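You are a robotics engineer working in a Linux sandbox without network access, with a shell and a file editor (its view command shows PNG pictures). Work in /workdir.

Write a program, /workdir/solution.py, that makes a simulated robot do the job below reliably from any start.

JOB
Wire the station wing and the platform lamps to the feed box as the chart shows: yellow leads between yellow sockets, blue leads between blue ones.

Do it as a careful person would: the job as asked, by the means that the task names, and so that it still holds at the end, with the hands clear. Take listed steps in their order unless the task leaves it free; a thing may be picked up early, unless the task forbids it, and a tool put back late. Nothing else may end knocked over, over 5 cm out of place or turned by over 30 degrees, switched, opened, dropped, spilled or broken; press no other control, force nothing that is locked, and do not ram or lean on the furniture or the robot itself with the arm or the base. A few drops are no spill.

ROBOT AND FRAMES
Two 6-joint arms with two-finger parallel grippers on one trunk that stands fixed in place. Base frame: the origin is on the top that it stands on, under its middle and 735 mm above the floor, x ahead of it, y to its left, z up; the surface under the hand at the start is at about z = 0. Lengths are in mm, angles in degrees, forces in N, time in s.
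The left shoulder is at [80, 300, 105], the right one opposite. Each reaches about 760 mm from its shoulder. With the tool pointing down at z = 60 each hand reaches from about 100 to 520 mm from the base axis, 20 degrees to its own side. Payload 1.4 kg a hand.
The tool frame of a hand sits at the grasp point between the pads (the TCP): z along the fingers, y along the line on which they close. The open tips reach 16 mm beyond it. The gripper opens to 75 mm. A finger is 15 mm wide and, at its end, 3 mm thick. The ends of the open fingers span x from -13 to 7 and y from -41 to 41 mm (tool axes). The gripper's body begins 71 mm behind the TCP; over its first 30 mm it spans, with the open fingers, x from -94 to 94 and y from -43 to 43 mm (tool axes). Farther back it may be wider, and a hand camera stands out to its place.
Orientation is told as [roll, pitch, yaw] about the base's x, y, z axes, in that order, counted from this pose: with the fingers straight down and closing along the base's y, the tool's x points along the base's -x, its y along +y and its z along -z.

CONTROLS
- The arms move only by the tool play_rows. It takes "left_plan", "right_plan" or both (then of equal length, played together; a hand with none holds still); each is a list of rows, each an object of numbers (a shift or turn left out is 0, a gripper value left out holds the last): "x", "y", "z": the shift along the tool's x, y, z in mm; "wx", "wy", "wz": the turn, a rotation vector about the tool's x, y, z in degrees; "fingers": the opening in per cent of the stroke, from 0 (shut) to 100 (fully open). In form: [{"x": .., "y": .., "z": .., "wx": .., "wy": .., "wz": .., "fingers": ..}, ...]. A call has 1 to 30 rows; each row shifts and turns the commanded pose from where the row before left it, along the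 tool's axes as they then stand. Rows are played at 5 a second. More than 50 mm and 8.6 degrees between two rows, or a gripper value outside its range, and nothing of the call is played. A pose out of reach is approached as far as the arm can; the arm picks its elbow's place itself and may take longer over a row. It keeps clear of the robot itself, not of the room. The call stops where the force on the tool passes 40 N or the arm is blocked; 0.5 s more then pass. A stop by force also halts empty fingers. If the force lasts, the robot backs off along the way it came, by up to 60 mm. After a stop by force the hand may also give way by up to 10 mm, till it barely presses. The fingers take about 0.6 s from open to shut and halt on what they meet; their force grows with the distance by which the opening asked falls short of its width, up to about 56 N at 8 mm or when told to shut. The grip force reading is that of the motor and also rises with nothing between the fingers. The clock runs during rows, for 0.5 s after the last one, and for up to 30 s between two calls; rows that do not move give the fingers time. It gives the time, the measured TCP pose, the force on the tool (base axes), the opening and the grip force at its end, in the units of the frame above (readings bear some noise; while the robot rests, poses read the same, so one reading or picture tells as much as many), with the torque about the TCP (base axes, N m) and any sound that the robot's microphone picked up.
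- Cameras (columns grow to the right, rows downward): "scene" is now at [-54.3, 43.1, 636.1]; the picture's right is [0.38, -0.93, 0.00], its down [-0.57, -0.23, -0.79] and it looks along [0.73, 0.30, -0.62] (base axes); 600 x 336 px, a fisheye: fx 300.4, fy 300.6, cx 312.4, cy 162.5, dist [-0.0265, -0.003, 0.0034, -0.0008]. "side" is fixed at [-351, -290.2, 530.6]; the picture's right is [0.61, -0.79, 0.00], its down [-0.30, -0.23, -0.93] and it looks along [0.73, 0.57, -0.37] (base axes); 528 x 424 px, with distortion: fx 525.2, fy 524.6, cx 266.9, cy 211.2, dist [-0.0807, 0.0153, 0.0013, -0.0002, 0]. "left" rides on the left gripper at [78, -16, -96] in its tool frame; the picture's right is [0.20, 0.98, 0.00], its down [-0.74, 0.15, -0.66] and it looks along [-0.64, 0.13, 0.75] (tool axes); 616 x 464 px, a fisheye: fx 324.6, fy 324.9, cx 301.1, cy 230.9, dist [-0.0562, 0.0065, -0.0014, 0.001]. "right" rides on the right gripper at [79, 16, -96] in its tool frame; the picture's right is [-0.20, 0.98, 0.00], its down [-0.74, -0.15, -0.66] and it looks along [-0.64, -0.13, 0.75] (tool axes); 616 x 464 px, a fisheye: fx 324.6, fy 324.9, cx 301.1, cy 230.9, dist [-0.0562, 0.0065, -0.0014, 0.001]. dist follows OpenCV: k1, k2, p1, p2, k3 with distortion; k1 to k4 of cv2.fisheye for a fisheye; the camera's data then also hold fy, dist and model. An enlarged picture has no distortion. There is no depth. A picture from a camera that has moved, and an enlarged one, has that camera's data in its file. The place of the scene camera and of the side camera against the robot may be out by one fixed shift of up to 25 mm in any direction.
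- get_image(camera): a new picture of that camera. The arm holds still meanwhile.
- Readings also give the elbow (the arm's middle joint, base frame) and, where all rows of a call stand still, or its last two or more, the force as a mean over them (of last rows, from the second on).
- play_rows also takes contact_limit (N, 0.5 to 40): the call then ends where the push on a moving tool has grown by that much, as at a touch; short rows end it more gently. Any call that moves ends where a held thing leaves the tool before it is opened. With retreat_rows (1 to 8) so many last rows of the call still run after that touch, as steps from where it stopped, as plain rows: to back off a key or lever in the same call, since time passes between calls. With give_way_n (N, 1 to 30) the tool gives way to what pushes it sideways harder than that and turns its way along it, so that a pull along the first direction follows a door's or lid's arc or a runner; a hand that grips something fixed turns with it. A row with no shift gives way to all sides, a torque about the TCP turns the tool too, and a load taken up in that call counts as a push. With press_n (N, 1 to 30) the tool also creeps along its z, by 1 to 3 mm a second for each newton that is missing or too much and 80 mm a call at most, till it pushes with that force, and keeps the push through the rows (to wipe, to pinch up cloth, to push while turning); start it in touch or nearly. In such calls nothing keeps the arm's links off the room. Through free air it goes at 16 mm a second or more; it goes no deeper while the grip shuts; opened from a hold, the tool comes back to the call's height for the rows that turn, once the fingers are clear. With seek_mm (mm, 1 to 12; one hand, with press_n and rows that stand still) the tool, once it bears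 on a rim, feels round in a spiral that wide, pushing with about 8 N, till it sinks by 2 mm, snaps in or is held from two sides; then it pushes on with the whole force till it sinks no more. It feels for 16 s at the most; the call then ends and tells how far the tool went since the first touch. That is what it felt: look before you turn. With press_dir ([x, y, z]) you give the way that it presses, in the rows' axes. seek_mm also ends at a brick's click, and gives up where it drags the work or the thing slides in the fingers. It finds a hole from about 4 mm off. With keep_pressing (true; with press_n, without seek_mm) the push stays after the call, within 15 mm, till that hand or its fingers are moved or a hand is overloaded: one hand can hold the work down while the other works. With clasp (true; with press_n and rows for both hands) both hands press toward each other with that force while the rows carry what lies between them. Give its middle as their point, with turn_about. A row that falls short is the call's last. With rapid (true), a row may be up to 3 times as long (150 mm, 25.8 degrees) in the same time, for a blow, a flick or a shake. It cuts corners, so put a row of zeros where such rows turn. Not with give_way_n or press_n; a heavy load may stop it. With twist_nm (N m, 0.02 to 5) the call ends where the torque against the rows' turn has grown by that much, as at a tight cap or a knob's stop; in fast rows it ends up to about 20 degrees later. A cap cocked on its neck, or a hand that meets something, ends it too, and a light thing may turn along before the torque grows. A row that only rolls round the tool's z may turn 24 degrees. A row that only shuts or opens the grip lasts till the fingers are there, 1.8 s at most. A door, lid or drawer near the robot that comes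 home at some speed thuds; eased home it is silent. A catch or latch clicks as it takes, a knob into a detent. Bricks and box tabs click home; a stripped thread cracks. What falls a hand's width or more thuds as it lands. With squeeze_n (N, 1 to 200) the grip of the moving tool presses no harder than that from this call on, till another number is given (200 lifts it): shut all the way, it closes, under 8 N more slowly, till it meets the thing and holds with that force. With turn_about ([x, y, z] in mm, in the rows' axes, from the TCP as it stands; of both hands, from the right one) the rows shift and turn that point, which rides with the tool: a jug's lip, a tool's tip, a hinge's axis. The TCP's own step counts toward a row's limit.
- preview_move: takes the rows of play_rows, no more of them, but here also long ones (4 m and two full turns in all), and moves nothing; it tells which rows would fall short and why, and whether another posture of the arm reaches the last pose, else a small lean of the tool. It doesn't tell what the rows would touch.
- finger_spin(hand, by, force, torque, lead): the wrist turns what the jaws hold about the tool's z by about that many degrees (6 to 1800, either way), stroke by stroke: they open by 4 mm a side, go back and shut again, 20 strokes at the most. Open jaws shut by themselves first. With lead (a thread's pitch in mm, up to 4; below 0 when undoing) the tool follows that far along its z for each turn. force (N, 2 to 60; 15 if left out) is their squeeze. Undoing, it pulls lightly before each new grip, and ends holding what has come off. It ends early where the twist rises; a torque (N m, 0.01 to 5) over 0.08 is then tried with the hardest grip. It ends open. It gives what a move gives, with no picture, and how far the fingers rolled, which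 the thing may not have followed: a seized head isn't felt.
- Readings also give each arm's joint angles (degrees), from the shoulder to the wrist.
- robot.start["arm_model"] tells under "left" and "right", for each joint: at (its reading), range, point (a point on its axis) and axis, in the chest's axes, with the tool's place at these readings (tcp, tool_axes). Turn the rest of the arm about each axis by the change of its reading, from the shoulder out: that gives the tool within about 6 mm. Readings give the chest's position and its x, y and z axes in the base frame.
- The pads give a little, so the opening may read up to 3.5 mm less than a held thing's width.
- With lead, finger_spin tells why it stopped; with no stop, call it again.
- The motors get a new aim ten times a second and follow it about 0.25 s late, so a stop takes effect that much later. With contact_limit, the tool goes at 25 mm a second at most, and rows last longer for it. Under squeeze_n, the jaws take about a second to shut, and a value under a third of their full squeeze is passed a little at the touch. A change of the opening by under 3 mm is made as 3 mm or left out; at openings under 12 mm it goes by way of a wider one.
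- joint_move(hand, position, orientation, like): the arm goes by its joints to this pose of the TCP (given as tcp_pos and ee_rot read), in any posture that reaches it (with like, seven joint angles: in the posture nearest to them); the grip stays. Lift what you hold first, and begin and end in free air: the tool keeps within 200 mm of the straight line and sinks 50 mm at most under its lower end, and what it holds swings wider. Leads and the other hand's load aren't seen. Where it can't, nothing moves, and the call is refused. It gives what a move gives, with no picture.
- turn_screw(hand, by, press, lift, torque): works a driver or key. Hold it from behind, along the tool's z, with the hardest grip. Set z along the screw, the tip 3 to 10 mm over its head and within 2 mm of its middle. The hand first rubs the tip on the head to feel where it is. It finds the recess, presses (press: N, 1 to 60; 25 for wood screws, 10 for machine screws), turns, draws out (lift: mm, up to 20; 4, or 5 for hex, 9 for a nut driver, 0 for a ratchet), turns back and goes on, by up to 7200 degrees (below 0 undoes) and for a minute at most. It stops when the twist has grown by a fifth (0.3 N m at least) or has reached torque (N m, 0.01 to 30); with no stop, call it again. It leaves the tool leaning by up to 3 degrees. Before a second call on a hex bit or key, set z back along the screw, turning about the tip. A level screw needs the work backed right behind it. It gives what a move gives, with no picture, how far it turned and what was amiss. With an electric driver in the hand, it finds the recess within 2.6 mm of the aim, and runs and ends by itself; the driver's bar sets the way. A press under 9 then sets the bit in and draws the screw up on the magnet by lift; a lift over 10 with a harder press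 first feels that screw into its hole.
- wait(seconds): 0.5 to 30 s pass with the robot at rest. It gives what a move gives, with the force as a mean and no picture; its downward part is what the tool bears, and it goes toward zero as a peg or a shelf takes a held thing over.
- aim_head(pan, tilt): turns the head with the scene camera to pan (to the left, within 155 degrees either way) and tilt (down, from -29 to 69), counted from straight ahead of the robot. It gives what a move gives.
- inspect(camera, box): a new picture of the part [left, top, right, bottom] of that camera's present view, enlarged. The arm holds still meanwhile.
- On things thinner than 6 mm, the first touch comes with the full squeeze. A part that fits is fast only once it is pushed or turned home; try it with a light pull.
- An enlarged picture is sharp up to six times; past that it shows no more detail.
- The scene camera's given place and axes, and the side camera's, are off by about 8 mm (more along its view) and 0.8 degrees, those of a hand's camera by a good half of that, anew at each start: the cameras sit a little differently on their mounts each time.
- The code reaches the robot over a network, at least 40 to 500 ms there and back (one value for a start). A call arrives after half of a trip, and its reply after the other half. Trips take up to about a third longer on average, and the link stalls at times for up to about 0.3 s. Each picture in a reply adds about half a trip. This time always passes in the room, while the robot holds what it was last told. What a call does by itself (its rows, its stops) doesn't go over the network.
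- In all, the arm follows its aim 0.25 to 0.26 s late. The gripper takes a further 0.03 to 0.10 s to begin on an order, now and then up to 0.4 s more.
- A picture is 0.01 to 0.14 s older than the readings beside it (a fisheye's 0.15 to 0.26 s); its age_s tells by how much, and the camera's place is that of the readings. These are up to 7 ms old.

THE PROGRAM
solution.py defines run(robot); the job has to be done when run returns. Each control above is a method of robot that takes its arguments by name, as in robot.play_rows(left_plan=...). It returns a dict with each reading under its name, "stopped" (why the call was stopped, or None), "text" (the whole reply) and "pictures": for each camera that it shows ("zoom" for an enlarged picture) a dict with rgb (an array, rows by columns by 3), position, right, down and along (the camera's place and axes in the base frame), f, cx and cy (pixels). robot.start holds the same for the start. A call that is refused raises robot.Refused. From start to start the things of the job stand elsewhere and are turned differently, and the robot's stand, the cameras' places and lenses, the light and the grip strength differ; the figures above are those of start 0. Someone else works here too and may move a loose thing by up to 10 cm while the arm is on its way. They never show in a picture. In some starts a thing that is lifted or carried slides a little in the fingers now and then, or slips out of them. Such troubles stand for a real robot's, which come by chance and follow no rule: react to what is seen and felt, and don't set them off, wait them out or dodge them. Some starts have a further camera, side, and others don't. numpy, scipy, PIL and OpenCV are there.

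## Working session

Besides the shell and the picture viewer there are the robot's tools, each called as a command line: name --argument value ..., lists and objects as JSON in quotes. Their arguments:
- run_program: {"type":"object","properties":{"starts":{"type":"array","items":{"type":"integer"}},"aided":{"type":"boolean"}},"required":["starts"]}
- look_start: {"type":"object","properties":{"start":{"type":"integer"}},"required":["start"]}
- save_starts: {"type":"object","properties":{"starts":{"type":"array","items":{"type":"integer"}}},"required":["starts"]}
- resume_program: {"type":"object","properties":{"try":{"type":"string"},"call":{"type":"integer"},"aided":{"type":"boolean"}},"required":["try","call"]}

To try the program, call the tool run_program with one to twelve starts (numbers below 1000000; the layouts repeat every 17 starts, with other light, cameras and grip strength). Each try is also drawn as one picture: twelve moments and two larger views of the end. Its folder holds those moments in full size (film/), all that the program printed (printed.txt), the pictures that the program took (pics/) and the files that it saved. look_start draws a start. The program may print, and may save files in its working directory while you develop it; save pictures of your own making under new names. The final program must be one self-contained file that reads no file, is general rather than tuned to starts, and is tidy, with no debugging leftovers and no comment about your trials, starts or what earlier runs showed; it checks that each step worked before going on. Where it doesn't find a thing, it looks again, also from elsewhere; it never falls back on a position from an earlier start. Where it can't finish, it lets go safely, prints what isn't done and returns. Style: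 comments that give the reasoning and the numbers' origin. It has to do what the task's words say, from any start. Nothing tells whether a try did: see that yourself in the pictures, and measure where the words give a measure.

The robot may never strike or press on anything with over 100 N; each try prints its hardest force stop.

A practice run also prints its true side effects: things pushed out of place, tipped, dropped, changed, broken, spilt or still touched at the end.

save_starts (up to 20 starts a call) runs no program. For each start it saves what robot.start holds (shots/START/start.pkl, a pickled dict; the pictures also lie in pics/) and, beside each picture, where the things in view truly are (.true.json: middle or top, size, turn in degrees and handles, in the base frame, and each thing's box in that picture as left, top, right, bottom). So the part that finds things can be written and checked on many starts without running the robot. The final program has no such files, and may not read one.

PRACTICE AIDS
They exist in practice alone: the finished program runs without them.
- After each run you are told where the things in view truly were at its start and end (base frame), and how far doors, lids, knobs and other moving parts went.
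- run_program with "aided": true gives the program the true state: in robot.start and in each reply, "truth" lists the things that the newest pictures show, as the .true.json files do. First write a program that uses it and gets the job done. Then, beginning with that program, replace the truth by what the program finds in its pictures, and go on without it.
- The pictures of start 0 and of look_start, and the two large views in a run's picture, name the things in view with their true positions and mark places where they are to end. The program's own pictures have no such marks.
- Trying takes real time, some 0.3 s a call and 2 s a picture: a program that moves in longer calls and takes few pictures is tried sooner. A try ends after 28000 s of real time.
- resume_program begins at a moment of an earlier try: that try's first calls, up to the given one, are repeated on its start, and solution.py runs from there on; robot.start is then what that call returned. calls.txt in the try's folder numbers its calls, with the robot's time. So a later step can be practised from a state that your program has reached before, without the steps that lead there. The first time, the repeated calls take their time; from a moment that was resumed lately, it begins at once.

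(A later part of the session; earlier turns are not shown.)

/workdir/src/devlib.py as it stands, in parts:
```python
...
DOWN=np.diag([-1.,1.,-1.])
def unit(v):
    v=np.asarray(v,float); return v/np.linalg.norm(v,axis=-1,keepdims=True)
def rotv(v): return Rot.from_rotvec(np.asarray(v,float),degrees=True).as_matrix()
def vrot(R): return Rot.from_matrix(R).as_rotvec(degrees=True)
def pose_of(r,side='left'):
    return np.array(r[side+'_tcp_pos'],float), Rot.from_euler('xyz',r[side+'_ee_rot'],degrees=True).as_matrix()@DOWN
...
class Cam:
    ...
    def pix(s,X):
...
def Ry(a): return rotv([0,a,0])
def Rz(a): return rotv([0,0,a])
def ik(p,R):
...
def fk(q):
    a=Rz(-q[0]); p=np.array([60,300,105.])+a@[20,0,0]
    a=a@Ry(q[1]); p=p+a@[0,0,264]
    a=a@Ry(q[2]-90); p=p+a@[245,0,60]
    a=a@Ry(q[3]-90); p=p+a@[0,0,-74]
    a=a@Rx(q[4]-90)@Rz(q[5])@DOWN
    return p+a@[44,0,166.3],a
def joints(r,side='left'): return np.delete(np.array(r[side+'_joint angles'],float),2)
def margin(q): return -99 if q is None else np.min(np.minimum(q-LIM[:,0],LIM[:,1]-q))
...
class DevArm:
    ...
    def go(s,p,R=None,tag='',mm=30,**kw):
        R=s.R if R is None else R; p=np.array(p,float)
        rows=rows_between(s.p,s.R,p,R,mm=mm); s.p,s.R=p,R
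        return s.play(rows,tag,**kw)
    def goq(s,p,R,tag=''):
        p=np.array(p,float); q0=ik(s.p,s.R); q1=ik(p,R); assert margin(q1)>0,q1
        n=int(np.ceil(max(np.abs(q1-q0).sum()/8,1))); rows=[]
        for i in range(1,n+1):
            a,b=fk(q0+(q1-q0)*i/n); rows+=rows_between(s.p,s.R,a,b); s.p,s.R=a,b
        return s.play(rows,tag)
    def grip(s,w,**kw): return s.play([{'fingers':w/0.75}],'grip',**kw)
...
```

View /workdir/v/tiles.png

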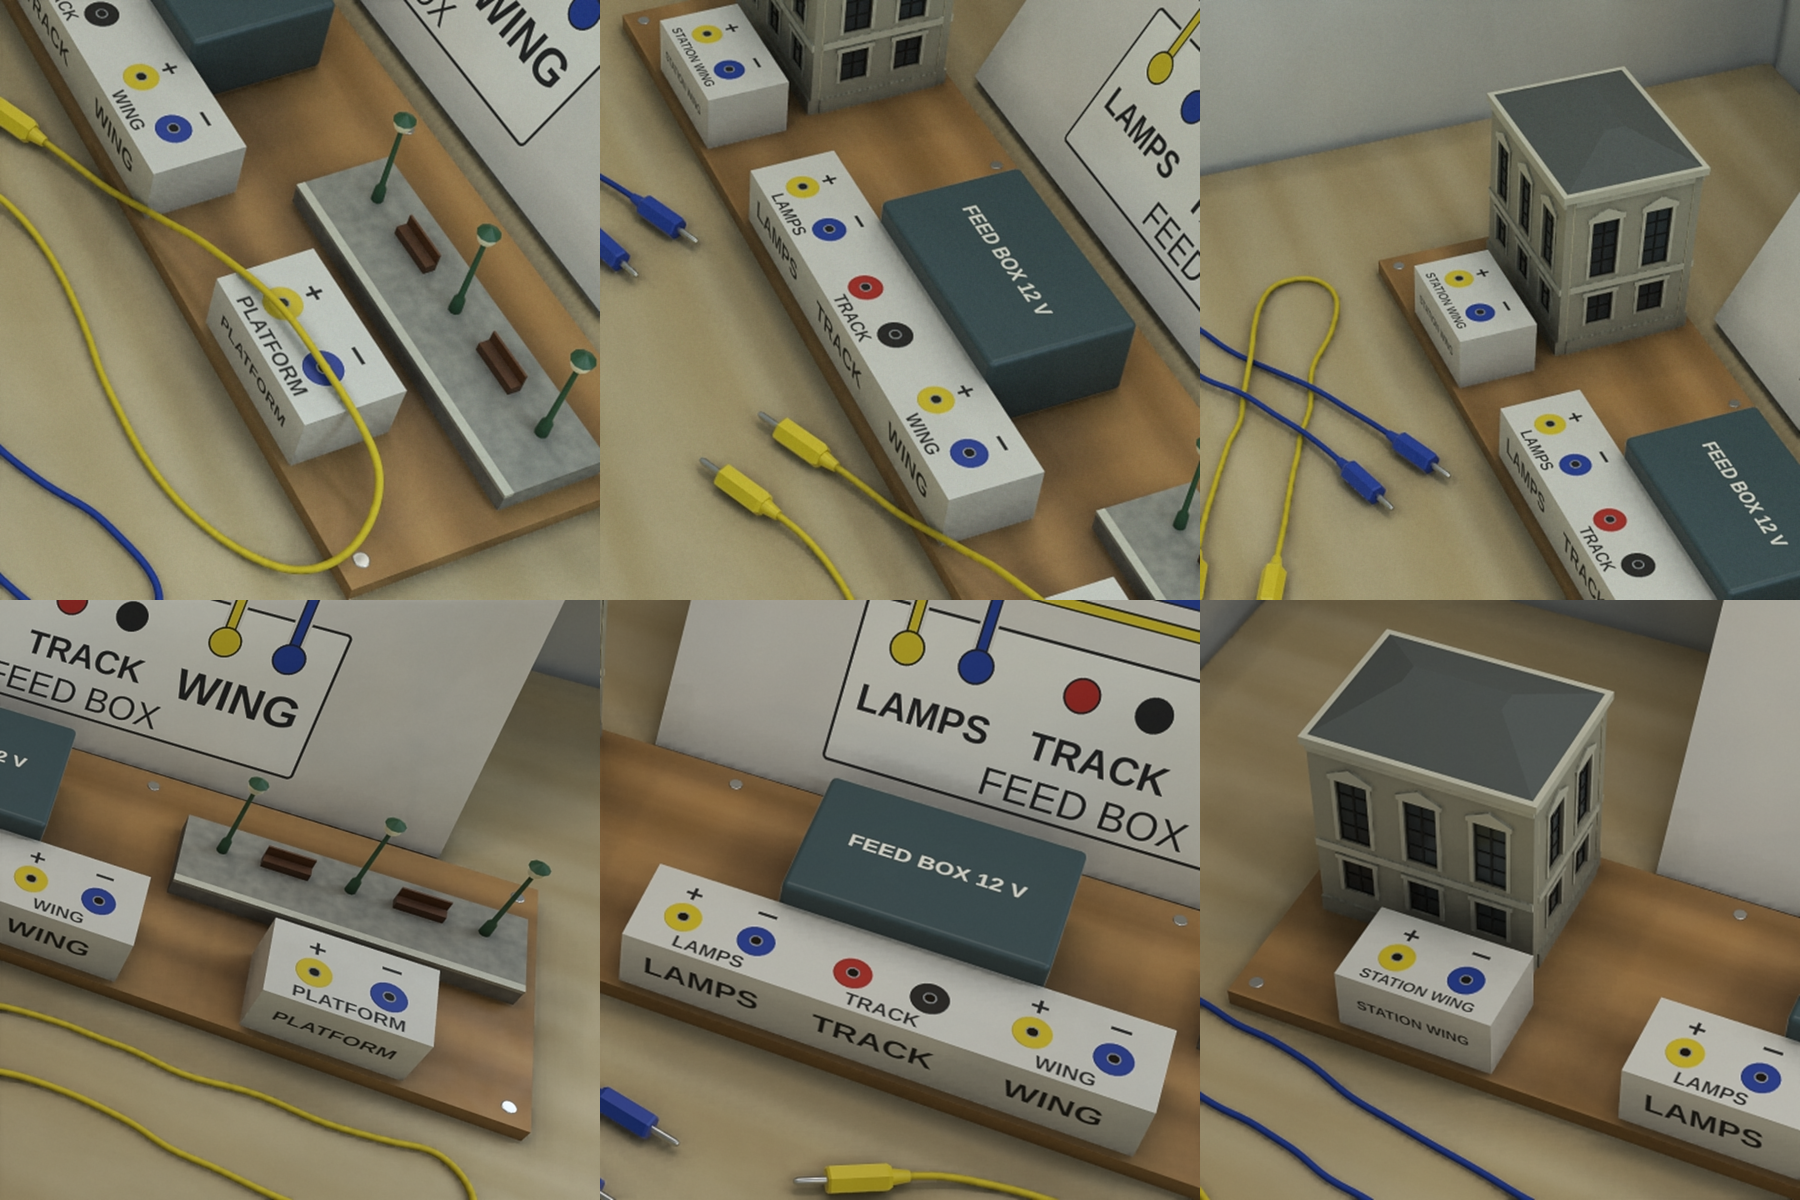

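```bash
cd /workdir && cat > fit0.py <<'EOF'
import sys; sys.path.insert(0,'src')
from devlib import *
from scipy.optimize import least_squares
obs={0:dict(wy=[(141,76),(935,399)],wb=[(173,128),(969,452)],py=[(283,303)],pb=[(323,368)],pFL=[(217,277)],pBL=[(314,249)],pBR=[(406,390)],pFR=[(303,422)],pFRb=[(293,464)],pFLb=[(207,320)],bFR=[(352,590)],
 fBR=[(246,147),(1044,471)],fFR=[(150,174),(948,499)],fFRb=[(946,537)],ly=[(802,186)],lb=[(829,229)],r=[(865,287)],k=[(895,334)],fFL=[(751,171)],fBL=[(834,151)],sy=[(707,34),(1459,279)],sb=[(729,69),(1479,312)],
 tFL=[(883,203)],tBL=[(1019,170)],tBR=[(1135,325)],tFR=[(993,362)],sFL=[(1415,265)],sBL=[(1487,250)],sBR=[(1536,326)],sFR=[(1461,342)],sFRb=[(1461,387)],bFL=[(1379,260)],
 rFL=[(1489,94)],rBL=[(1624,68)],rBR=[(1709,169)],rFR=[(1564,200)],l1=[(404,121)],l2=[(488,235)],l3=[(583,359)],qFL=[(297,185)],qFR=[(506,497)]),
 7:dict(wy=[(31,878),(1032,1032)],wb=[(98,901),(1113,1059)],py=[(313,972)],pb=[(389,997)],pFL=[(265,978)],pBL=[(275,918)],pBR=[(439,970)],pFR=[(434,1044)],pFRb=[(404,1080)],pFLb=[(241,1026)],bFR=[(528,1133)],
 ly=[(683,916)],lb=[(755,941)],r=[(852,973)],k=[(929,998)],fFL=[(623,933)],fBL=[(660,864)],fBR=[(1176,1030)],fFR=[(1156,1110)],fFRb=[(1131,1155)],tFL=[(781,883)],tBL=[(833,778)],tBR=[(1086,850)],tFR=[(1049,968)],
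 sy=[(1396,957)],sb=[(1466,980)],sFL=[(1335,973)],sBL=[(1381,907)],sBR=[(1533,955)],sFR=[(1492,1026)],sFRb=[(1490,1073)],bFL=[(1229,991)],rFL=[(1298,736)],rBL=[(1388,630)],rBR=[(1614,693)],rFR=[(1535,809)],
 l1=[(258,783)],l2=[(395,825)],l3=[(540,867)],qFL=[(172,879)],qFR=[(525,993)])}
plugs={0:[((427,205,5.5),(799,441)),((389,219,5.5),(740,488)),((541,328,5.5),(1416,454)),((507,344,5.5),(1363,484))],7:[((335,69,5.5),(853,1178))]}
cams={s:[Cam(z['pictures']['zoom']) for z in pickle.load(open(f'runs/005_start{s}/out.pkl','rb'))['tiles']] for s in obs}
names=list(obs[0])
def res(x):
    P=dict(zip(names,x[18:].reshape(-1,3))); e=[]
    for i,s in enumerate(obs):
        b=x[i*9:i*9+3]; dt=x[i*9+3:i*9+6]; dw=x[i*9+6:i*9+9]
        def pr(W,uv):
            c=cams[s][uv[0]//600]; X=(W-c.t-dt)@(rotv(dw)@c.R); return c.pix(X)-np.array(uv)%600
        for n,l in obs[s].items():
            for uv in l: e+=list(pr(Rz(b[2])@P[n]+[b[0],b[1],0],uv))
        for W,uv in plugs[s]: e+=list(pr(np.array(W,float),uv))
        e+=list(dt/15)+list(dw/0.7)
    e+=list((P['r']+P['k'])[:2]*10)+[(P['ly'][0]-P['wb'][0])*10]
    top=[n for n in names if n in 'wy wb ly lb r k sy sb py pb'.split() or (n[0] in 'pfs' and len(n)==3)]
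    e+=[(P[n][2]-P['r'][2])*5 for n in top]
    for a,b in [('pFR','pFRb'),('pFL','pFLb'),('fFR','fFRb'),('sFR','sFRb')]: e+=list((P[a]-P[b])[:2]*5)+[(P[b][2]-P['bFL'][2])*3]
    return np.array(e)
x0=np.r_[490,200,-45,np.zeros(6),440,100,0,np.zeros(6),np.tile([0,0,40.],len(names))]
r=least_squares(res,x0); print(np.sqrt(np.mean(r.fun**2)),r.x[:18])
print('; '.join(f'{n} {np.round(p,1)}' for n,p in zip(names,r.x[18:].reshape(-1,3))))
EOF
python3 fit0.py
```

```text
0.7615503493657296 [-65.61  34.63 -45.28   4.78  -6.75  -1.66   0.17   0.38  -0.92 -70.24  39.06   1.19   0.54  -2.17  -1.73   0.    -1.08  -0.03]
wy [ -0.   -0.2 607.1]; wb [ -0.   -0.3 607.1]; py [  0.   -0.6 607.1]; pb [  0.   -0.7 607.1]; pFL [ -0.1  -0.5 607.1]; pBL [  0.1  -0.5 607.1]; pBR [  0.1  -0.8 607.1]; pFR [ -0.1  -0.8 607.1]; pFRb [ -0.1  -0.8 607. ]; pFLb [ -0.1  -0.5 607. ]; bFR [ -0.1  -0.9 607. ]; fBR [  0.1  -0.4 607.1]; fFR [ -0.1  -0.4 607.1]; fFRb [ -0.1  -0.3 607. ]; ly [ -0.    0.3 607.1]; lb [  0.    0.2 607.1]; r [ -0.    0.1 607.1]; k [  0.   -0.1 607.1]; fFL [ -0.1   0.3 607.1]; fBL [  0.1   0.3 607.1]; sy [  0.    0.7 607.1]; sb [ -0.    0.6 607.1]; tFL [  0.1   0.2 607.1]; tBL [  0.3   0.2 607.1]; tBR [  0.3  -0.2 607.1]; tFR [  0.1  -0.2 607.1]; sFL [ -0.1   0.8 607.1]; sBL [  0.1   0.8 607.1]; sBR [  0.1   0.5 607.1]; sFR [ -0.1   0.5 607.1]; sFRb [ -0.1   0.5 607. ]; bFL [ -0.1   0.9 607. ]; rFL [  0.1   0.9 607.3]; rBL [  0.4   0.9 607.3]; rBR [  0.4   0.6 607.3]; rFR [  0.1   0.6 607.3]; l1 [  0.2  -0.5 607.2]; l2 [  0.2  -0.7 607.2]; l3 [  0.2  -0.9 607.2]; qFL [  0.1  -0.4 607. ]; qFR [  0.1  -0.9 607. ]
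```

```bash
cd /workdir && sed -i "s/    return np.array(e)/    e+=[(P['bFL'][2]-8)*3,(P['bFR'][2]-8)*3]\n    return np.array(e)/" fit0.py && python3 fit0.py
```

```text
1.0154775294741236 [489.21 191.21 -45.42   0.92  -4.97  -6.92   0.    -0.12  -0.87 410.51  82.79   1.28  12.41   0.21 -28.39  -0.13  -1.5   -0.01]
wy [  0.1 -60.4  39.8]; wb [  0.1 -93.9  39.7]; py [   0.2 -196.1   39.7]; pb [   0.1 -230.2   39.8]; pFL [ -18.3 -175.3   40.1]; pBL [  26.  -175.8   39.7]; pBR [  26.  -250.9   39.8]; pFR [ -19.3 -250.7   39.9]; pFRb [ -19.2 -250.9    8.5]; pFLb [ -18.6 -175.5    8.1]; bFR [ -23.7 -307.4    7.6]; fBR [  25.9 -115.    39.7]; fFR [ -19.2 -114.2   39.7]; fFRb [ -18.8 -114.1    8.9]; ly [ 0.1 93.7 39.8]; lb [-0.1 60.2 39.7]; r [-0.1 16.7 39.8]; k [  0.1 -16.7  39.8]; fFL [-19.7 113.7  39.8]; fBL [ 25.6 113.7  39.7]; sy [ -0.1 228.4  39.7]; sb [ -0.2 195.   39.8]; tFL [27.9 59.  49. ]; tBL [101.4  57.9  48.7]; tBR [100.7 -58.9  50.9]; tFR [ 27.7 -58.5  50.8]; sFL [-19.7 248.6  39.8]; sBL [ 25.2 248.7  39.8]; sBR [ 25.4 174.   39.7]; sFR [-19.6 173.9  39.7]; sFRb [-19.6 174.    8.5]; bFL [-23.8 303.2   8.4]; rFL [ 42.  293.2 109.1]; rBL [125.6 291.8 109.8]; rBR [125.1 180.  110.4]; rFR [ 40.6 181.4 109.5]; l1 [  77.7 -148.8   72.6]; l2 [  77.7 -213.6   72.2]; l3 [  77.6 -278.    73.7]; qFL [  48.4 -128.9   18.5]; qFR [  48.2 -298.6   19.1]
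```

```bash
cd /workdir
cat > src/track.py <<'EOF'
from devlib import *
PAR=dict(pitch=33.5,pair=77.,far=212.,front=-19.5,back=25.7,strip=114.,half=37.5,top=40.,deck=8.,edge=-24.,end=305.,ring=8.3)
def sockets(P):
    return np.array([[0,c+s*P['pitch']/2,P['top']] for c in (P['far'],P['pair'],0,-P['pair'],-P['far']) for s in (1,-1)])
def solids(P):
    S=[((P['front'],c-h,P['deck']),(P['back'],c+h,P['top'])) for c,h in ((P['far'],P['half']),(0,P['strip']),(-P['far'],P['half']))]
    S+=[((28,-59,8),(101,59,50)),((43,182,8),(123,291,110)),((48,-299,8),(100,-129,19))]
    return np.array(S,float)
def board_edges(P,eye):
    """points, a step along the edge, outward step, channel weights"""
    X,T,O,W=[],[],[],[]
    def line(a,b,out,w,n):
        a=np.array(a,float);b=np.array(b,float)
        for s in (np.arange(n)+.5)/n*.9+.05:
            X.append(a+(b-a)*s);T.append(unit(b-a));O.append(out);W.append(w)
    FALL=(0,0,-1.)
    for (x0,y0,z0),(x1,y1,z1) in solids(P)[:3]:
        n=16 if y1-y0<100 else 40
        line((x0,y0,z1),(x0,y1,z1),(-1,0,0),FALL,n); line((x1,y0,z1),(x1,y1,z1),(1,0,0),FALL,n)
        line((x0,y0,z0),(x0,y1,z0),(0,0,-1),FALL,n)
        for y,s in ((y0,-1),(y1,1)):
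            line((x0,y,z1),(x1,y,z1),(0,s,0),FALL,8)
            if s*(eye[1]-y)>0:
                line((x0,y,z0),(x1,y,z0),(0,0,-1),FALL,6); line((x1,y,z0),(x1,y,z1),(1,0,0),FALL,6)
            else: line((x0,y,z0),(x0,y,z1),(0,s,0),FALL,8)
    line((P['edge'],-P['end'],0),(P['edge'],P['end'],0),(0,0,-1),(0,0,1.),60)
    for i,c in enumerate(sockets(P)):
        for a in np.arange(16)*np.pi/8:
            o=np.array([np.cos(a),np.sin(a),0]); X.append(c+o*P['ring']);T.append([-o[1],o[0],0]);O.append(o);W.append((1.,0,0) if i%2 else (0,0,1.))
    return [np.array(v,float) for v in (X,T,O,W)]
def hidden(X,eye,S):
    d=eye-X; d[np.abs(d)<1e-9]=1e-9
    a=(S[:,None,0]+.4-X)/d; b=(S[:,None,1]-.4-X)/d
    lo=np.minimum(a,b).max(-1); hi=np.maximum(a,b).min(-1)
    return ((hi>lo)&(hi>0)&(lo<1)).any(0)
def profiles(cam,uv,n,W,reach,smooth=1.0):
    s=np.arange(-reach-3,reach+4,dtype=np.float32); t=np.stack([-n[:,1],n[:,0]],1)
    acc=0
    for k in (-1.5,0,1.5):
        g=(uv+t*k)[:,None]+n[:,None]*s[None,:,None]
        acc=acc+cv2.remap(cam.rgb.astype(np.float32),g[...,0].astype(np.float32),g[...,1].astype(np.float32),cv2.INTER_LINEAR,borderMode=cv2.BORDER_REPLICATE)
    from scipy.ndimage import gaussian_filter1d
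    v=(acc*W[:,None]).sum(-1)/3
    return s[3:-3],gaussian_filter1d(v,smooth,axis=1,order=1)[:,3:-3]
def match(cam,pix,X,T,O,W,reach,least=2.5):
    uv=pix(X); t=pix(X+T*.05)-uv; n=unit(np.stack([-t[:,1],t[:,0]],1)); n*=np.sign(((pix(X+O*.05)-uv)*n).sum(1))[:,None]
    h,w=cam.rgb.shape[:2]; ok=(uv[:,0]>3)&(uv[:,0]<w-4)&(uv[:,1]>3)&(uv[:,1]<h-4)
    uv=np.where(ok[:,None],uv,5)
    s,g=profiles(cam,uv,n,W,reach)
    peak=(g[:,1:-1]>=g[:,:-2])&(g[:,1:-1]>g[:,2:])&(g[:,1:-1]>least)
    sc=np.where(peak,np.sqrt(np.abs(g[:,1:-1]))/(1+(s[1:-1]/(reach*.6))**2),0); k=sc.argmax(1)+1; i=np.arange(len(k))
    a,b,c=g[i,k-1],g[i,k],g[i,k+1]; d=s[k]+.5*(a-c)/np.minimum(a-2*b+c,-1e-6)
    return uv+n*d[:,None],n,ok&(sc.max(1)>0),ok
def track(cams,R0,t0,P=PAR,reaches=(12,8,5,3,3),sig=(3,3,3,15,15,15)):
    """R0,t0 camera pose in the board frame"""
    x=np.zeros(6); sig=np.array(sig,float)
    pose=lambda x:(rotv(x[:3])@R0,t0+x[3:])
    for reach in reaches:
        R,t=pose(x); E=board_edges(P,t); vis=~hidden(E[0],t,solids(P))&(((E[0]-t)@R)[:,2]>20)
        M=[]; seen=0
        for c in cams:
            uv,n,ok,inn=match(c,lambda X:c.pix((X-t)@R),*[e[vis] for e in E],reach); idx=np.nonzero(vis)[0][ok]; M.append((c,idx,uv[ok],n[ok])); seen+=inn.sum()
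        def res(x):
            R,t=pose(x); return np.concatenate([((c.pix((E[0][i]-t)@R)-uv)*n).sum(1) for c,i,uv,n in M])
        for it in range(5):
            e=res(x); J=np.stack([(res(x+d*1e-3)-e)/1e-3 for d in np.eye(6)],1)
            s=max(reach/4,.5); w=1/(1+(e/s)**2)**(1 if it<2 else 2)/s**2/4
            H=J.T@(J*w[:,None])+np.diag(1/sig**2); x=x-np.linalg.solve(H,J.T@(w*e)+x/sig**2)
    e=res(x)
    return (*pose(x),dict(M=M,good=(np.abs(e)<1).sum()/max(seen,1),n=seen,sd=np.sqrt(np.diag(np.linalg.inv(H))),e=e))
def draw(c,R,t,P=PAR):
    im=c.rgb.copy(); E=board_edges(P,t); vis=~hidden(E[0],t,solids(P))&(((E[0]-t)@R)[:,2]>20)
    for u in c.pix((E[0][vis]-t)@R): cv2.circle(im,tuple(np.round(u).astype(int)),1,(255,0,255),-1)
    return im
def coarse(c,R0,t0,P=PAR,span=7):
    E=board_edges(P,t0); vis=~hidden(E[0],t0,solids(P))&(((E[0]-t0)@R0)[:,2]>20); X,T,O,W=[e[vis] for e in E]
    f=cv2.GaussianBlur(c.rgb.astype(np.float32),(0,0),2); gx=cv2.Sobel(f,-1,1,0)/8; gy=cv2.Sobel(f,-1,0,1)/8; h,w=f.shape[:2]
    pix=lambda X:c.pix((X-t0)@R0); uv=pix(X); t=pix(X+T*.05)-uv; n=unit(np.stack([-t[:,1],t[:,0]],1)); n*=np.sign(((pix(X+O*.05)-uv)*n).sum(1))[:,None]
    g=np.arange(-span,span+.1,.5); G=np.array([(a,b,cc) for a in g for b in g for cc in np.arange(-6,6.1,1.5)])
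    Rs=R0@rotv(G); u=np.round(c.pix(np.einsum('ni,kij->knj',X-t0,Rs))).astype(int); ok=(u[...,0]>=0)&(u[...,0]<w)&(u[...,1]>=0)&(u[...,1]<h); u[~ok]=0
    r=((gx[u[...,1],u[...,0]]*n[:,0,None]+gy[u[...,1],u[...,0]]*n[:,1,None])*W).sum(-1)
    return Rs[(np.clip(r,0,6)*ok).sum(1).argmax()]
EOF
cat > t1.py <<'EOF'
import sys; sys.path.insert(0,'src')
from track import *
B={0:(np.array([489.2,191.2,0]),Rz(-45.4)),7:(np.array([410.5,82.8,0]),Rz(1.3))}
o=pickle.load(open('runs/004_start7/out2.pkl','rb')); bt,bR=B[7]; ims=[]
for r,z in o:
    c=Cam(z['pictures']['left']); R0=bR.T@c.R; t0=bR.T@(c.t-bt)
    R1=coarse(c,R0,t0); R,t,info=track([c],R1,t0,reaches=(12,12,8,8,5,3,3))
    p,Rt=pose_of(r); D=bR@R@c.R.T; tw=bR@t+bt
    print(joints(r),'rot',vrot(D),'cam',tw-c.t,'tcp',tw+D@(p-c.t)-p,round(info['good'],2),info['n'],info['sd'])
    ims.append(draw(c,R,t))
cv2.imwrite('v/z.png',np.vstack([np.hstack([i[:240] for i in ims[:3]]),np.hstack([i[:240] for i in ims[3:6]]),np.hstack([i[:400] for i in ims[6:9]])])[:,:,::-1])
EOF
python3 t1.py
```

```text
[ 8.5 12.6 84.7 64.6 93.9  8.6] rot [-0.67 -3.08  0.57] cam [-8.39  0.87 -8.24] tcp [-5.13  1.18 -2.75] 0.94 342 [0.15 0.35 0.09 1.1  0.69 0.69]
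[25.1 21.3 72.9 66.2 97.  23. ] rot [-1.76 -2.87 -0.06] cam [-5.35  1.73 -7.9 ] tcp [-2.3  -0.25 -2.75] 0.88 425 [0.08 0.37 0.06 1.13 0.41 0.64]
[40.8 28.3 64.8 60.  99.  19.3] rot [-2.06 -2.03  0.56] cam [-3.18  0.29 -7.1 ] tcp [-1.31 -0.24 -2.2 ] 0.93 353 [0.11 0.33 0.08 0.9  0.54 0.68]
[49.6 38.9 47.1 63.7 99.1 18.1] rot [-2.34 -2.24  0.45] cam [-0.49 -2.5  -8.76] tcp [ 1.38 -3.22 -2.56] 0.87 257 [0.24 0.43 0.2  1.14 1.22 1.03]
[ 32.5   0.8 109.1  27.3 113.   21.1] rot [-0.95 -2.1  -0.05] cam [-6.12 -1.03 -3.01] tcp [-5.91 -1.23  1.33] 0.87 209 [0.1  0.48 0.14 1.05 0.6  1.05]
[ 10.8  -8.9 123.2  18.5  99.5   7.5] rot [-0.14 -3.04  0.69] cam [-6.91  0.87 -2.52] tcp [-6.96  2.34  3.98] 0.86 145 [0.16 0.42 0.22 0.75 0.82 0.86]
[ 13.3   9.7  98.6  62.6  62.5 104.3] rot [-1.27  3.67  0.17] cam [17.97  2.02  3.22] tcp [10.04 -0.74  3.73] 0.81 335 [0.25 0.41 0.06 1.75 1.15 0.53]
[31.3  9.  78.4 75.2 98.8 31.6] rot [-2.55 -2.17  1.08] cam [-3.88 -4.16 -6.57] tcp [-1.75 -4.99 -3.19] 0.97 540 [0.1  0.34 0.08 1.36 0.73 1.03]
[26.1 21.7 72.1 69.9 99.3 25.2] rot [-1.51 -2.46  0.4 ] cam [-7.36 -0.34 -7.7 ] tcp [-4.73 -1.29 -3.63] 0.93 456 [0.08 0.3  0.06 0.95 0.45 0.58]
```

```bash
cd /workdir
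cat > solution.py <<'EOF'
import sys; sys.path.insert(0,'/workdir/src')
from devlib import *
def run(robot):
    out=[]; A=DevArm(robot); rng=np.random.default_rng(1)
    th=robot.start['truth']; th=th['things'] if isinstance(th,dict) else th
    P=np.array([t['centre'] for t in th if 'plug' in t['name']]); m=P.mean(0)
    bt,bR=(np.array([410.5,82.8,0]),Rz(0)) if m[0]<300 else (np.array([489.2,191.2,0]),Rz(-45))
    A.go(A.p+[-60,0,50],Ry(-20)@A.R)
    qs=[]
    while len(qs)<44:
        kind=len(qs)%2
        if kind==0:
            p=bt+bR@[rng.uniform(-90,-40),rng.uniform(-230,230),rng.uniform(125,150)]; az=np.degrees(np.arctan2(p[1]-300,p[0]-60))
            R=Rz(az+rng.uniform(-45,25))@Ry(-rng.uniform(15,58))@DOWN
        else:
            p=bt+bR@[rng.uniform(-150,-70),rng.uniform(-200,200),rng.uniform(125,150)]; az=np.degrees(np.arctan2(p[1]-300,p[0]-60))
            R=Rz(az+rng.choice([-1,1])*rng.uniform(60,115))@Ry(rng.uniform(0,35))@DOWN
        q=ik(p,R)
        if margin(q)>3: qs.append(q)
    q=ik(A.p,A.R)
    while qs:
        k=int(np.argmin([np.abs(a-q).sum() for a in qs])); q=qs.pop(k)
        r=A.goq(*fk(q))
        out.append((r,robot.get_image(camera='left'),q))
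    z=[robot.inspect(camera='left',box=[160,150,260,250]),robot.inspect(camera='left',box=[335,170,435,270])]
    A.grip(0); z.append(robot.inspect(camera='left',box=[245,165,345,265]))
    pickle.dump((out,z,bt,bR),open('out.pkl','wb'))
EOF
```

```text
(no output)
```

run_program --starts '[0,7]' --aided true

```text
start 0: the program ran to its end; ended at 141 s after 95 calls; force stops 0; side effects: none; picture: runs/006_start0/film.png
truly, at the start (base frame, mm): yellow lead middle [552.0, 424.0, 3.0]; yellow plug middle [402.0, 391.0, 6.0], turned 114.0 degrees; yellow plug middle [415.0, 352.0, 6.0], turned 111.0 degrees; yellow lead middle [331.0, 86.0, 16.0]; yellow plug middle [389.0, 219.0, 6.0], turned 161.0 degrees; yellow plug middle [427.0, 205.0, 6.0], turned 161.0 degrees; blue lead middle [569.0, 482.0, 3.0]; blue plug middle [507.0, 344.0, 6.0], turned 153.0 degrees; blue plug middle [541.0, 328.0, 6.0], turned 159.0 degrees; blue lead middle [248.0, 166.0, 2.0]; blue plug middle [283.0, 316.0, 6.0], turned 159.0 degrees; blue plug middle [321.0, 302.0, 6.0], turned 159.0 degrees; scatter jar middle [543.0, -168.0, 396.0], turned -147.0 degrees; model goods van middle [556.0, -153.0, 527.0], turned 43.0 degrees; wiring chart middle [640.0, 8.0, 133.0], turned -135.0 degrees; scatter jar middle [618.0, -93.0, 396.0], turned -138.0 degrees
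truly, at the end (base frame, mm): yellow lead middle [552.0, 424.0, 3.0]; yellow plug middle [402.0, 391.0, 6.0], turned 114.0 degrees; yellow plug middle [415.0, 352.0, 6.0], turned 111.0 degrees; yellow lead middle [331.0, 86.0, 16.0]; yellow plug middle [389.0, 219.0, 6.0], turned 161.0 degrees; yellow plug middle [427.0, 205.0, 6.0], turned 161.0 degrees; blue lead middle [569.0, 482.0, 3.0]; blue plug middle [507.0, 344.0, 6.0], turned 153.0 degrees; blue plug middle [541.0, 328.0, 6.0], turned 159.0 degrees; blue lead middle [248.0, 166.0, 2.0]; blue plug middle [321.0, 302.0, 6.0], turned 159.0 degrees; scatter jar middle [543.0, -168.0, 396.0], turned -147.0 degrees; wiring chart middle [640.0, 8.0, 133.0], turned -135.0 degrees; model goods van middle [556.0, -153.0, 527.0], turned 43.0 degrees; scatter jar middle [618.0, -93.0, 396.0], turned -138.0 degrees

start 7: the program ran to its end; ended at 109 s after 93 calls; force stops 0; side effects: none; picture: runs/006_start7/film.png
truly, at the start (base frame, mm): yellow lead middle [250.0, 306.0, 2.0]; yellow plug middle [179.0, 169.0, 6.0], turned 160.0 degrees; yellow plug middle [216.0, 156.0, 6.0], turned 160.0 degrees; yellow lead middle [338.0, -89.0, 2.0]; yellow plug middle [299.0, 50.0, 6.0], turned -153.0 degrees; yellow plug middle [335.0, 69.0, 6.0], turned -153.0 degrees; blue lead middle [341.0, 318.0, 2.0]; blue plug middle [287.0, 173.0, 6.0], turned 167.0 degrees; blue plug middle [326.0, 164.0, 6.0], turned 167.0 degrees; blue lead middle [128.0, -75.0, 2.0]; blue plug middle [197.0, 63.0, 6.0], turned 146.0 degrees; blue plug middle [230.0, 40.0, 6.0], turned 146.0 degrees; wiring chart middle [635.0, 29.0, 133.0], turned -90.0 degrees; scatter jar middle [703.0, 265.0, 396.0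], turned -102.0 degrees; scatter jar middle [703.0, 371.0, 396.0], turned -93.0 degrees; scatter jar middle [703.0, 159.0, 396.0], turned -75.0 degrees
truly, at the end (base frame, mm): yellow lead middle [250.0, 306.0, 2.0]; yellow plug middle [179.0, 169.0, 6.0], turned 160.0 degrees; yellow plug middle [216.0, 156.0, 6.0], turned 160.0 degrees; yellow lead middle [338.0, -89.0, 2.0]; yellow plug middle [299.0, 50.0, 6.0], turned -153.0 degrees; yellow plug middle [335.0, 69.0, 6.0], turned -153.0 degrees; blue lead middle [341.0, 318.0, 2.0]; blue plug middle [287.0, 173.0, 6.0], turned 167.0 degrees; blue plug middle [326.0, 164.0, 6.0], turned 167.0 degrees; blue lead middle [128.0, -75.0, 2.0]; blue plug middle [197.0, 63.0, 6.0], turned 146.0 degrees; blue plug middle [230.0, 40.0, 6.0], turned 146.0 degrees; wiring chart middle [635.0, 29.0, 133.0], turned -90.0 degrees; scatter jar middle [703.0, -135.0, 396.0], turned -102.0 degrees; scatter jar middle [703.0, 159.0, 396.0], turned -75.0 degrees
```

```bash
cd /workdir && cat > t2.py <<'EOF'
import sys; sys.path.insert(0,'src')
from track import *
for s in (0,7):
    o,zz,bt,bR=pickle.load(open(f'runs/006_start{s}/out.pkl','rb')); res=[]
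    for r,z,q in o:
        c=Cam(z['pictures']['left']); R0=bR.T@c.R; t0=bR.T@(c.t-bt)
        R1=coarse(c,R0,t0); R,t,info=track([c],R1,t0,reaches=(12,12,8,8,5,3,3))
        res.append((r,c,R,t,info['good'],info['n'],info['sd'],q))
    print(s,[round(a[4],2) for a in res])
    pickle.dump((res,bt,bR),open(f'cal{s}.pkl','wb'))
EOF
time python3 t2.py
```

```text
0 [np.float64(0.97), np.float64(0.98), np.float64(0.94), np.float64(0.98), np.float64(0.97), np.float64(0.94), np.float64(0.96), np.float64(0.92), np.float64(0.97), np.float64(0.97), np.float64(0.67), np.float64(0.99), np.float64(0.86), np.float64(0.69), np.float64(0.39), np.float64(0.67), np.float64(0.97), np.float64(0.94), np.float64(0.87), np.float64(0.96), np.float64(0.9), np.float64(0.38), np.float64(0.83), np.float64(0.47), np.float64(0.99), np.float64(1.0), np.float64(1.0), np.float64(1.0), np.float64(0.97), np.float64(0.97), np.float64(0.96), np.float64(0.74), np.float64(0.85), np.float64(0.86), np.float64(0.82), np.float64(0.84), np.float64(0.69), np.float64(0.91), np.float64(0.69), np.float64(0.73), np.float64(0.99), np.float64(0.82), np.float64(0.94), np.float64(0.93)]
7 [np.float64(0.96), np.float64(0.94), np.float64(0.92), np.float64(0.95), np.float64(0.94), np.float64(0.94), np.float64(0.9), np.float64(0.89), np.float64(0.91), np.float64(0.82), np.float64(0.89), np.float64(0.9), np.float64(0.93), np.float64(0.91), np.float64(0.94), np.float64(0.94), np.float64(0.91), np.float64(0.94), np.float64(0.94), np.float64(0.96), np.float64(0.95), np.float64(0.51), np.float64(0.54), np.float64(0.55), np.float64(0.64), np.float64(0.66), np.float64(0.87), np.float64(0.59), np.float64(0.36), np.float64(0.77), np.float64(0.95), np.float64(0.93), np.float64(0.9), np.float64(0.43), np.float64(0.96), np.float64(0.95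), np.float64(0.48), np.float64(0.65), np.float64(0.58), np.float64(0.76), np.float64(0.85), np.float64(0.74), np.float64(0.73), np.float64(0.99)]
real	1m5.100s
user	0m56.149s
sys	0m9.084s
```

```bash
cd /workdir && cat > t3.py <<'EOF'
import sys; sys.path.insert(0,'src')
from track import *
from scipy.optimize import least_squares
def chain(q):
    ax=[];pt=[]
    p=np.array([60,300,105.]); ax.append([0,0,-1.]);pt.append(p)
    a=Rz(-q[0]); p=p+a@[20,0,0]; ax.append(a[:,1]);pt.append(p)
    a=a@Ry(q[1]); p=p+a@[0,0,264]; ax.append(a[:,1]);pt.append(p)
    a=a@Ry(q[2]-90); p=p+a@[245,0,60]; ax.append(a[:,1]);pt.append(p)
    a=a@Ry(q[3]-90); p=p+a@[0,0,-74]; ax.append(a[:,0]);pt.append(p)
    a=a@Rx(q[4]-90); ax.append(a[:,2]);pt.append(p)
    a=a@Rz(q[5])@DOWN
    return np.array(ax),np.array(pt),p+a@[44,0,166.3],a
def torque(q):
    ax,pt,p,R=chain(q)
    M=[(1,1.3,(pt[1]+pt[2])/2),(2,1.0,(pt[2]+pt[3])/2),(3,.45,(pt[3]+pt[4])/2),(4,.4,pt[4]),(5,.8,p+R@[-40,0,-95])]
    return np.array([sum(m*9.81*ax[j]@np.cross(c-pt[j],[0,0,-1])/1000 for k,m,c in M if k>=j) for j in range(6)])
if __name__=='__main__':
  import matplotlib
EOF
sed -i '/^if __name__/,$d' t3.py; cat > t4.py <<'EOF'
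from t3 import *
for s in (0,7):
    res,bt,bR=pickle.load(open(f'cal{s}.pkl','rb')); res=[a for a in res if a[4]>.8 and a[5]>150]
    Q=[ik(*pose_of(a[0])) for a in res]; TQ=np.array([torque(q) for q in Q])
    def errs(x,mode):
        e=[]
        for a,q,tq in zip(res,Q,TQ):
            c=a[1]; p,R=pose_of(a[0]); cR=R.T@c.R; ct=R.T@(c.t-p)
            d=x[:6].copy()
            if mode>0: d+=x[15:21]*tq
            if mode>1: d+=x[21:27]*np.tanh(tq/.03)
            if mode>2: d+=x[27:33]*np.sign(a[7]-q)
            p,R=fk(q+d); Rc=R@rotv(x[6:9])@cR; tc=p+R@(ct+x[9:12])
            Rb=Rz(x[14])@bR; tb=bt+[x[12],x[13],0]
            e.append(np.r_[vrot(a[2]@(Rb.T@Rc).T),a[3]-Rb.T@(tc-tb)])
        return np.array(e)
    SD=np.array([a[6] for a in res])+[.1,.1,.1,.3,.3,.3]
    for mode in range(4):
        sig=np.r_[[2]*6,[.5]*3,[3]*3,10,10,2,[.3,.3,.3,2,2,2],[2]*6,[1]*6]
        r=least_squares(lambda x:np.r_[(errs(x,mode)/SD).ravel(),x/sig],np.zeros(33),loss='soft_l1'); x=r.x; e=errs(x,mode)
        print(s,mode,len(res),'rms',np.sqrt((e**2).mean(0)),'\n   off',x[:6],'cam',x[6:12],'board',x[12:15],'\n   k',x[15:21],'bl',x[21:27],'dir',x[27:33])
    print(TQ.min(0),TQ.max(0))
EOF
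python3 t4.py
```

```text
0 0 32 rms [0.3  0.94 0.45 3.07 2.03 1.22] 
   off [ 0.61 -0.22  1.02 -1.82  2.09  0.87] cam [-0.06  0.   -0.15  2.96  1.54 -1.94] board [ 1.95  2.05 -0.16] 
   k [0. 0. 0. 0. 0. 0.] bl [0. 0. 0. 0. 0. 0.] dir [0. 0. 0. 0. 0. 0.]
0 1 32 rms [0.27 0.94 0.45 2.97 2.   0.78] 
   off [ 0.55 -0.79  2.15 -1.93  2.    0.79] cam [-0.16 -0.08 -0.13  2.96  1.38 -0.51] board [ 1.22  2.25 -0.22] 
   k [ 0.    0.05 -0.21  0.92  0.16 -0.08] bl [0. 0. 0. 0. 0. 0.] dir [0. 0. 0. 0. 0. 0.]
0 2 32 rms [0.23 0.9  0.44 3.06 1.9  0.93] 
   off [ 0.6  -0.32  1.05 -1.9   2.09  0.87] cam [-0.14 -0.14 -0.15  2.91  1.52 -0.77] board [ 1.32  2.17 -0.16] 
   k [-0.    0.04 -0.21  0.51 -1.66 -0.04] bl [-0.   -0.32  1.05  0.3   0.3  -2.02] dir [0. 0. 0. 0. 0. 0.]
0 3 32 rms [0.16 0.96 0.22 2.88 1.45 0.72] 
   off [ 0.55 -0.29  1.02 -1.82  2.04  0.67] cam [-0.04 -0.1  -0.13  3.03  1.51 -0.16] board [ 1.82  2.14 -0.23] 
   k [ 0.    0.04 -0.22  0.35 -1.23 -0.02] bl [-0.   -0.29  1.02  0.26  0.13 -0.71] dir [-0.22 -0.03  0.   -0.24 -0.3  -0.33]
[ 0.    3.2   4.91 -0.36 -0.26 -0.  ] [ 0.   11.3   6.53  1.28  0.29  0.  ]
7 0 28 rms [0.36 0.35 0.48 1.24 1.91 1.27] 
   off [-0.   -0.55  1.13 -3.94 -0.92 -1.08] cam [-0.16  0.32 -0.05 -0.31  2.54  2.01] board [10.38 -2.97 -0.4 ] 
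   k [0. 0. 0. 0. 0. 0.] bl [0. 0. 0. 0. 0. 0.] dir [0. 0. 0. 0. 0. 0.]
7 1 28 rms [0.32 0.36 0.46 1.18 1.74 0.68] 
   off [ 0.05 -1.59  0.41 -3.79 -0.82 -1.05] cam [-0.08  0.18 -0.05 -0.23  2.52  3.39] board [ 9.35 -2.68 -0.36] 
   k [0.   0.14 0.11 0.44 0.9  0.04] bl [0. 0. 0. 0. 0. 0.] dir [0. 0. 0. 0. 0. 0.]
7 2 28 rms [0.32 0.35 0.45 1.17 1.74 0.69] 
   off [ 0.06 -0.8   0.21 -3.79 -0.79 -1.03] cam [-0.07  0.17 -0.05 -0.19  2.49  3.38] board [ 9.34 -2.68 -0.35] 
   k [0.   0.14 0.11 0.46 0.37 0.03] bl [ 0.   -0.8   0.21 -0.02  0.11  1.36] dir [0. 0. 0. 0. 0. 0.]
7 3 28 rms [0.21 0.25 0.24 0.87 1.03 0.65] 
   off [ 0.06 -0.6   0.27 -3.65 -0.65 -0.96] cam [-0.02  0.05 -0.06  0.13  2.27  3.66] board [10.04 -2.98 -0.32] 
   k [-0.    0.1   0.05  0.37  0.3   0.01] bl [-0.   -0.6   0.27 -0.1   0.11  0.2 ] dir [-0.18 -0.09 -0.13 -0.41 -0.31 -0.32]
[ 0.    2.44  5.03 -0.27 -0.3  -0.  ] [0.   9.04 6.56 1.25 0.28 0.  ]
```

```bash
cd /workdir
python3 -c "
import sys; sys.path.insert(0,'src')
from devlib import *
rows=[]
for s in (0,7):
    o,zz,bt,bR=pickle.load(open(f'runs/006_start{s}/out.pkl','rb'))
    ims=[]
    for z in zz:
        c=Cam(z['pictures']['zoom']); im=(255*(c.rgb/255.)**0.55).astype(np.uint8); ims.append(cv2.resize(im,(462,462),interpolation=cv2.INTER_AREA))
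    rows.append(np.hstack(ims))
cv2.imwrite('v/z.png',np.vstack(rows)[:,:,::-1])
print(zz[0].keys())
"
```

```text
dict_keys(['stopped', 'text', '5.34 times; it has an f, cx and cy of its own', 'truth', 'pictures'])
```

View /workdir/v/z.png

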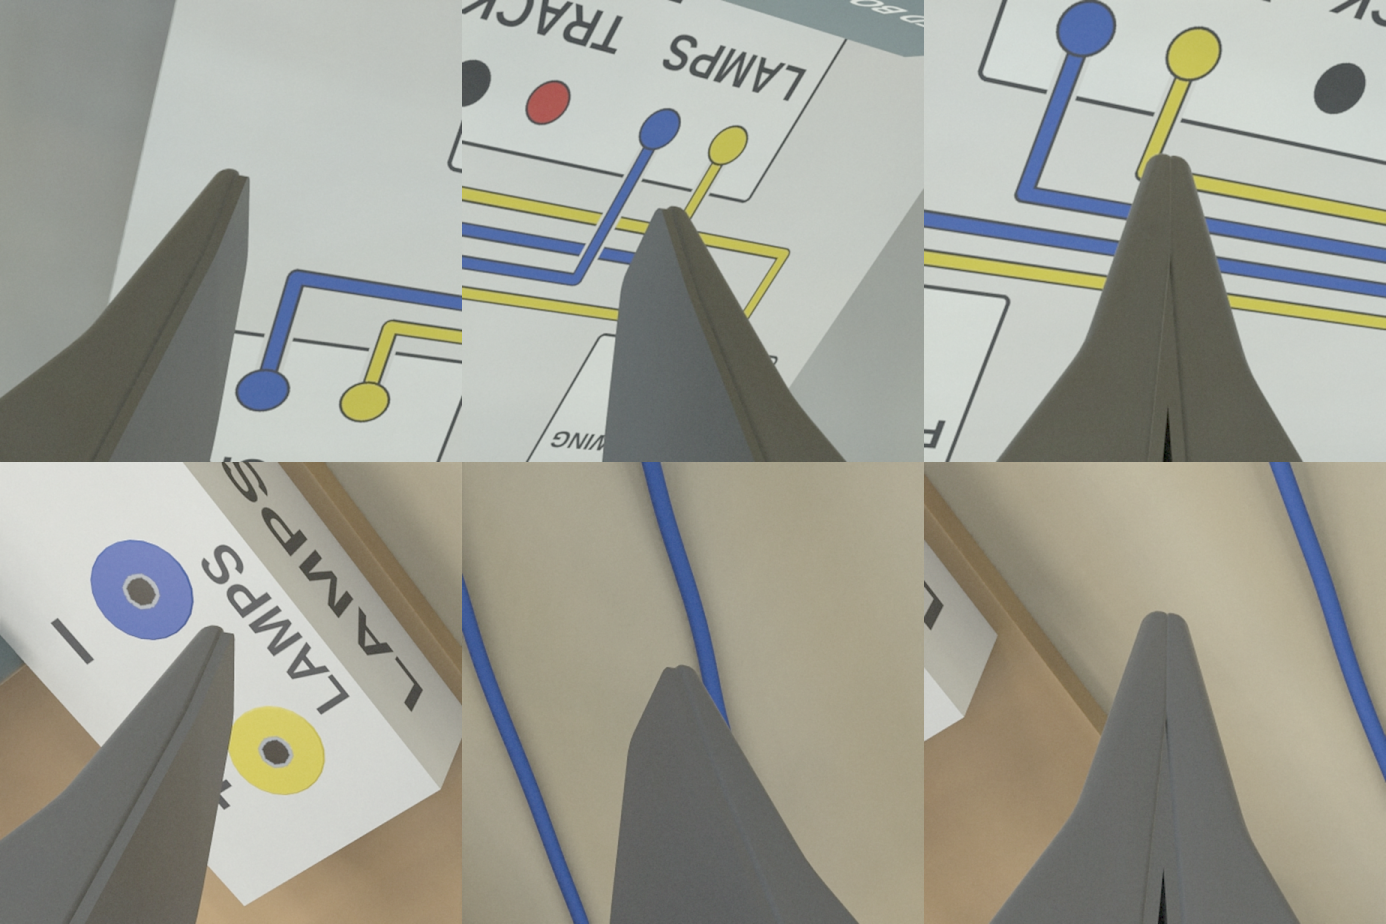

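```bash
cd /workdir && python3 -c "
import sys; sys.path.insert(0,'src')
from devlib import *
print('pick: feasible tilt range by radius / heading off outward (0=pin points away from arm), z=12 and z=60 both')
H=range(0,181,15)
print('     ',' '.join(f'{h:7d}' for h in H))
for r in (130,170,210,250,300,350,400,450,500,550,600):
    row=[]
    for h in H:
        ok=[t for t in range(-50,41,3) if all(margin(ik(np.array([60+r,300,z]),Rz(h+180)@Ry(t)@DOWN))>4 for z in (12,55))]
        row.append(f'{min(ok):3d}:{max(ok):3d}' if ok else '   -   ')
    print(f'{r:5d}',' '.join(row))
print('insert: azimuth range off radial, tilt 57')
for r in (250,300,350,400,450,500,550,600,630):
    ok=[a for a in range(-90,91,5) if all(margin(ik(np.array([60+r,300,z]),Rz(a)@Ry(-57)@DOWN))>4 for z in (55,110))]
    print(r,min(ok) if ok else None,max(ok) if ok else None,len(ok),ik(np.array([60+r,300,60]),Ry(-57)@DOWN))
for s,bt,y in ((0,(489,191),-45),(7,(420,80),0),(4,(425,420),0)):
    for c in (229,195,94,60,-60,-94,-196,-230):
        d=np.array([*bt,0])+Rz(y)@[0,c,0]-[60,300,0]; print(f'({np.hypot(*d[:2]):.0f},{y-np.degrees(np.arctan2(d[1],d[0])):.0f})',end=' ')
    print()
"
```

```text
pick: feasible tilt range by radius / heading off outward (0=pin points away from arm), z=12 and z=60 both
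            0      15      30      45      60      75      90     105     120     135     150     165     180
  130    -     28: 28  16: 40   4: 40  -8: 40 -20: 40 -29: 40 -38: 40 -47: 40 -50: 40 -50: 40 -50: 40 -41: 40
  170    -       -     28: 37  10: 40  -8: 40 -20: 40 -35: 40 -47: 40 -50: 40 -50: 40 -50: 40 -47: 37 -47: 37
  210    -       -       -     16: 40  -5: 40 -23: 40 -38: 40 -50: 40 -50: 40 -50: 37 -50: 34 -50: 31 -47: 31
  250    -       -       -     25: 40  -5: 40 -23: 40 -41: 40 -50: 40 -50: 40 -50: 34 -50: 28 -50: 25 -50: 25
  300    -       -       -     40: 40  -2: 40 -26: 40 -44: 40 -50: 40 -50: 34 -50: 25 -50: 22 -50: 19 -50: 19
  350    -       -       -       -      1: 40 -26: 40 -50: 40 -50: 40 -50: 25 -50: 19 -50: 13 -50: 13 -50: 10
  400    -       -       -       -      1: 40 -29: 40 -50: 40 -50: 28 -50: 13 -50: 10 -50:  7 -50:  4 -50:  4
  450    -       -       -       -      4: 40 -17: 40 -38: 37 -50:  7 -50:  1 -50: -2 -50: -2 -50: -2 -50: -2
  500    -       -       -       -      7: 40   7: 40    -    -50:-23 -50:-14 -50:-14 -50:-14 -50:-14 -50:-11
  550    -       -       -       -     16: 40    -       -       -    -50:-35 -50:-29 -50:-26 -50:-23 -50:-23
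  600    -       -       -       -       -       -       -       -       -    -50:-44 -50:-38 -50:-35 -50:-35
insert: azimuth range off radial, tilt 57
250 -75 75 31 [ -0.   -47.06 163.9    6.16  90.     0.  ]
300 -80 80 33 [ -0.   -28.15 157.77  -6.61  90.     0.  ]
350 -80 80 33 [ -0.   -13.42 149.27 -12.85  90.     0.  ]
400 -80 80 33 [ -0.    -1.44 139.22 -14.78  90.     0.  ]
450 -75 75 31 [ -0.     8.99 127.93 -13.92  90.     0.  ]
500 -70 70 29 [ -0.    18.7  115.36 -11.07  90.     0.  ]
550 -65 65 27 [ -0.    28.32 101.2   -6.52  90.     0.  ]
600 -50 50 21 [-0.   38.54 84.6  -0.14 90.    0.  ]
630 -40 40 17 [-0.   45.43 72.68  4.89 90.    0.  ]
(593,-50) (568,-48) (497,-40) (476,-37) (415,-24) (403,-19) (382,-5) (380,1) 
(360,-1) (361,4) (381,19) (394,24) (456,38) (478,41) (550,49) (576,51) 
(505,-44) (482,-41) (423,-30) (407,-26) (370,-9) (366,-4) (373,12) (381,17) 
```

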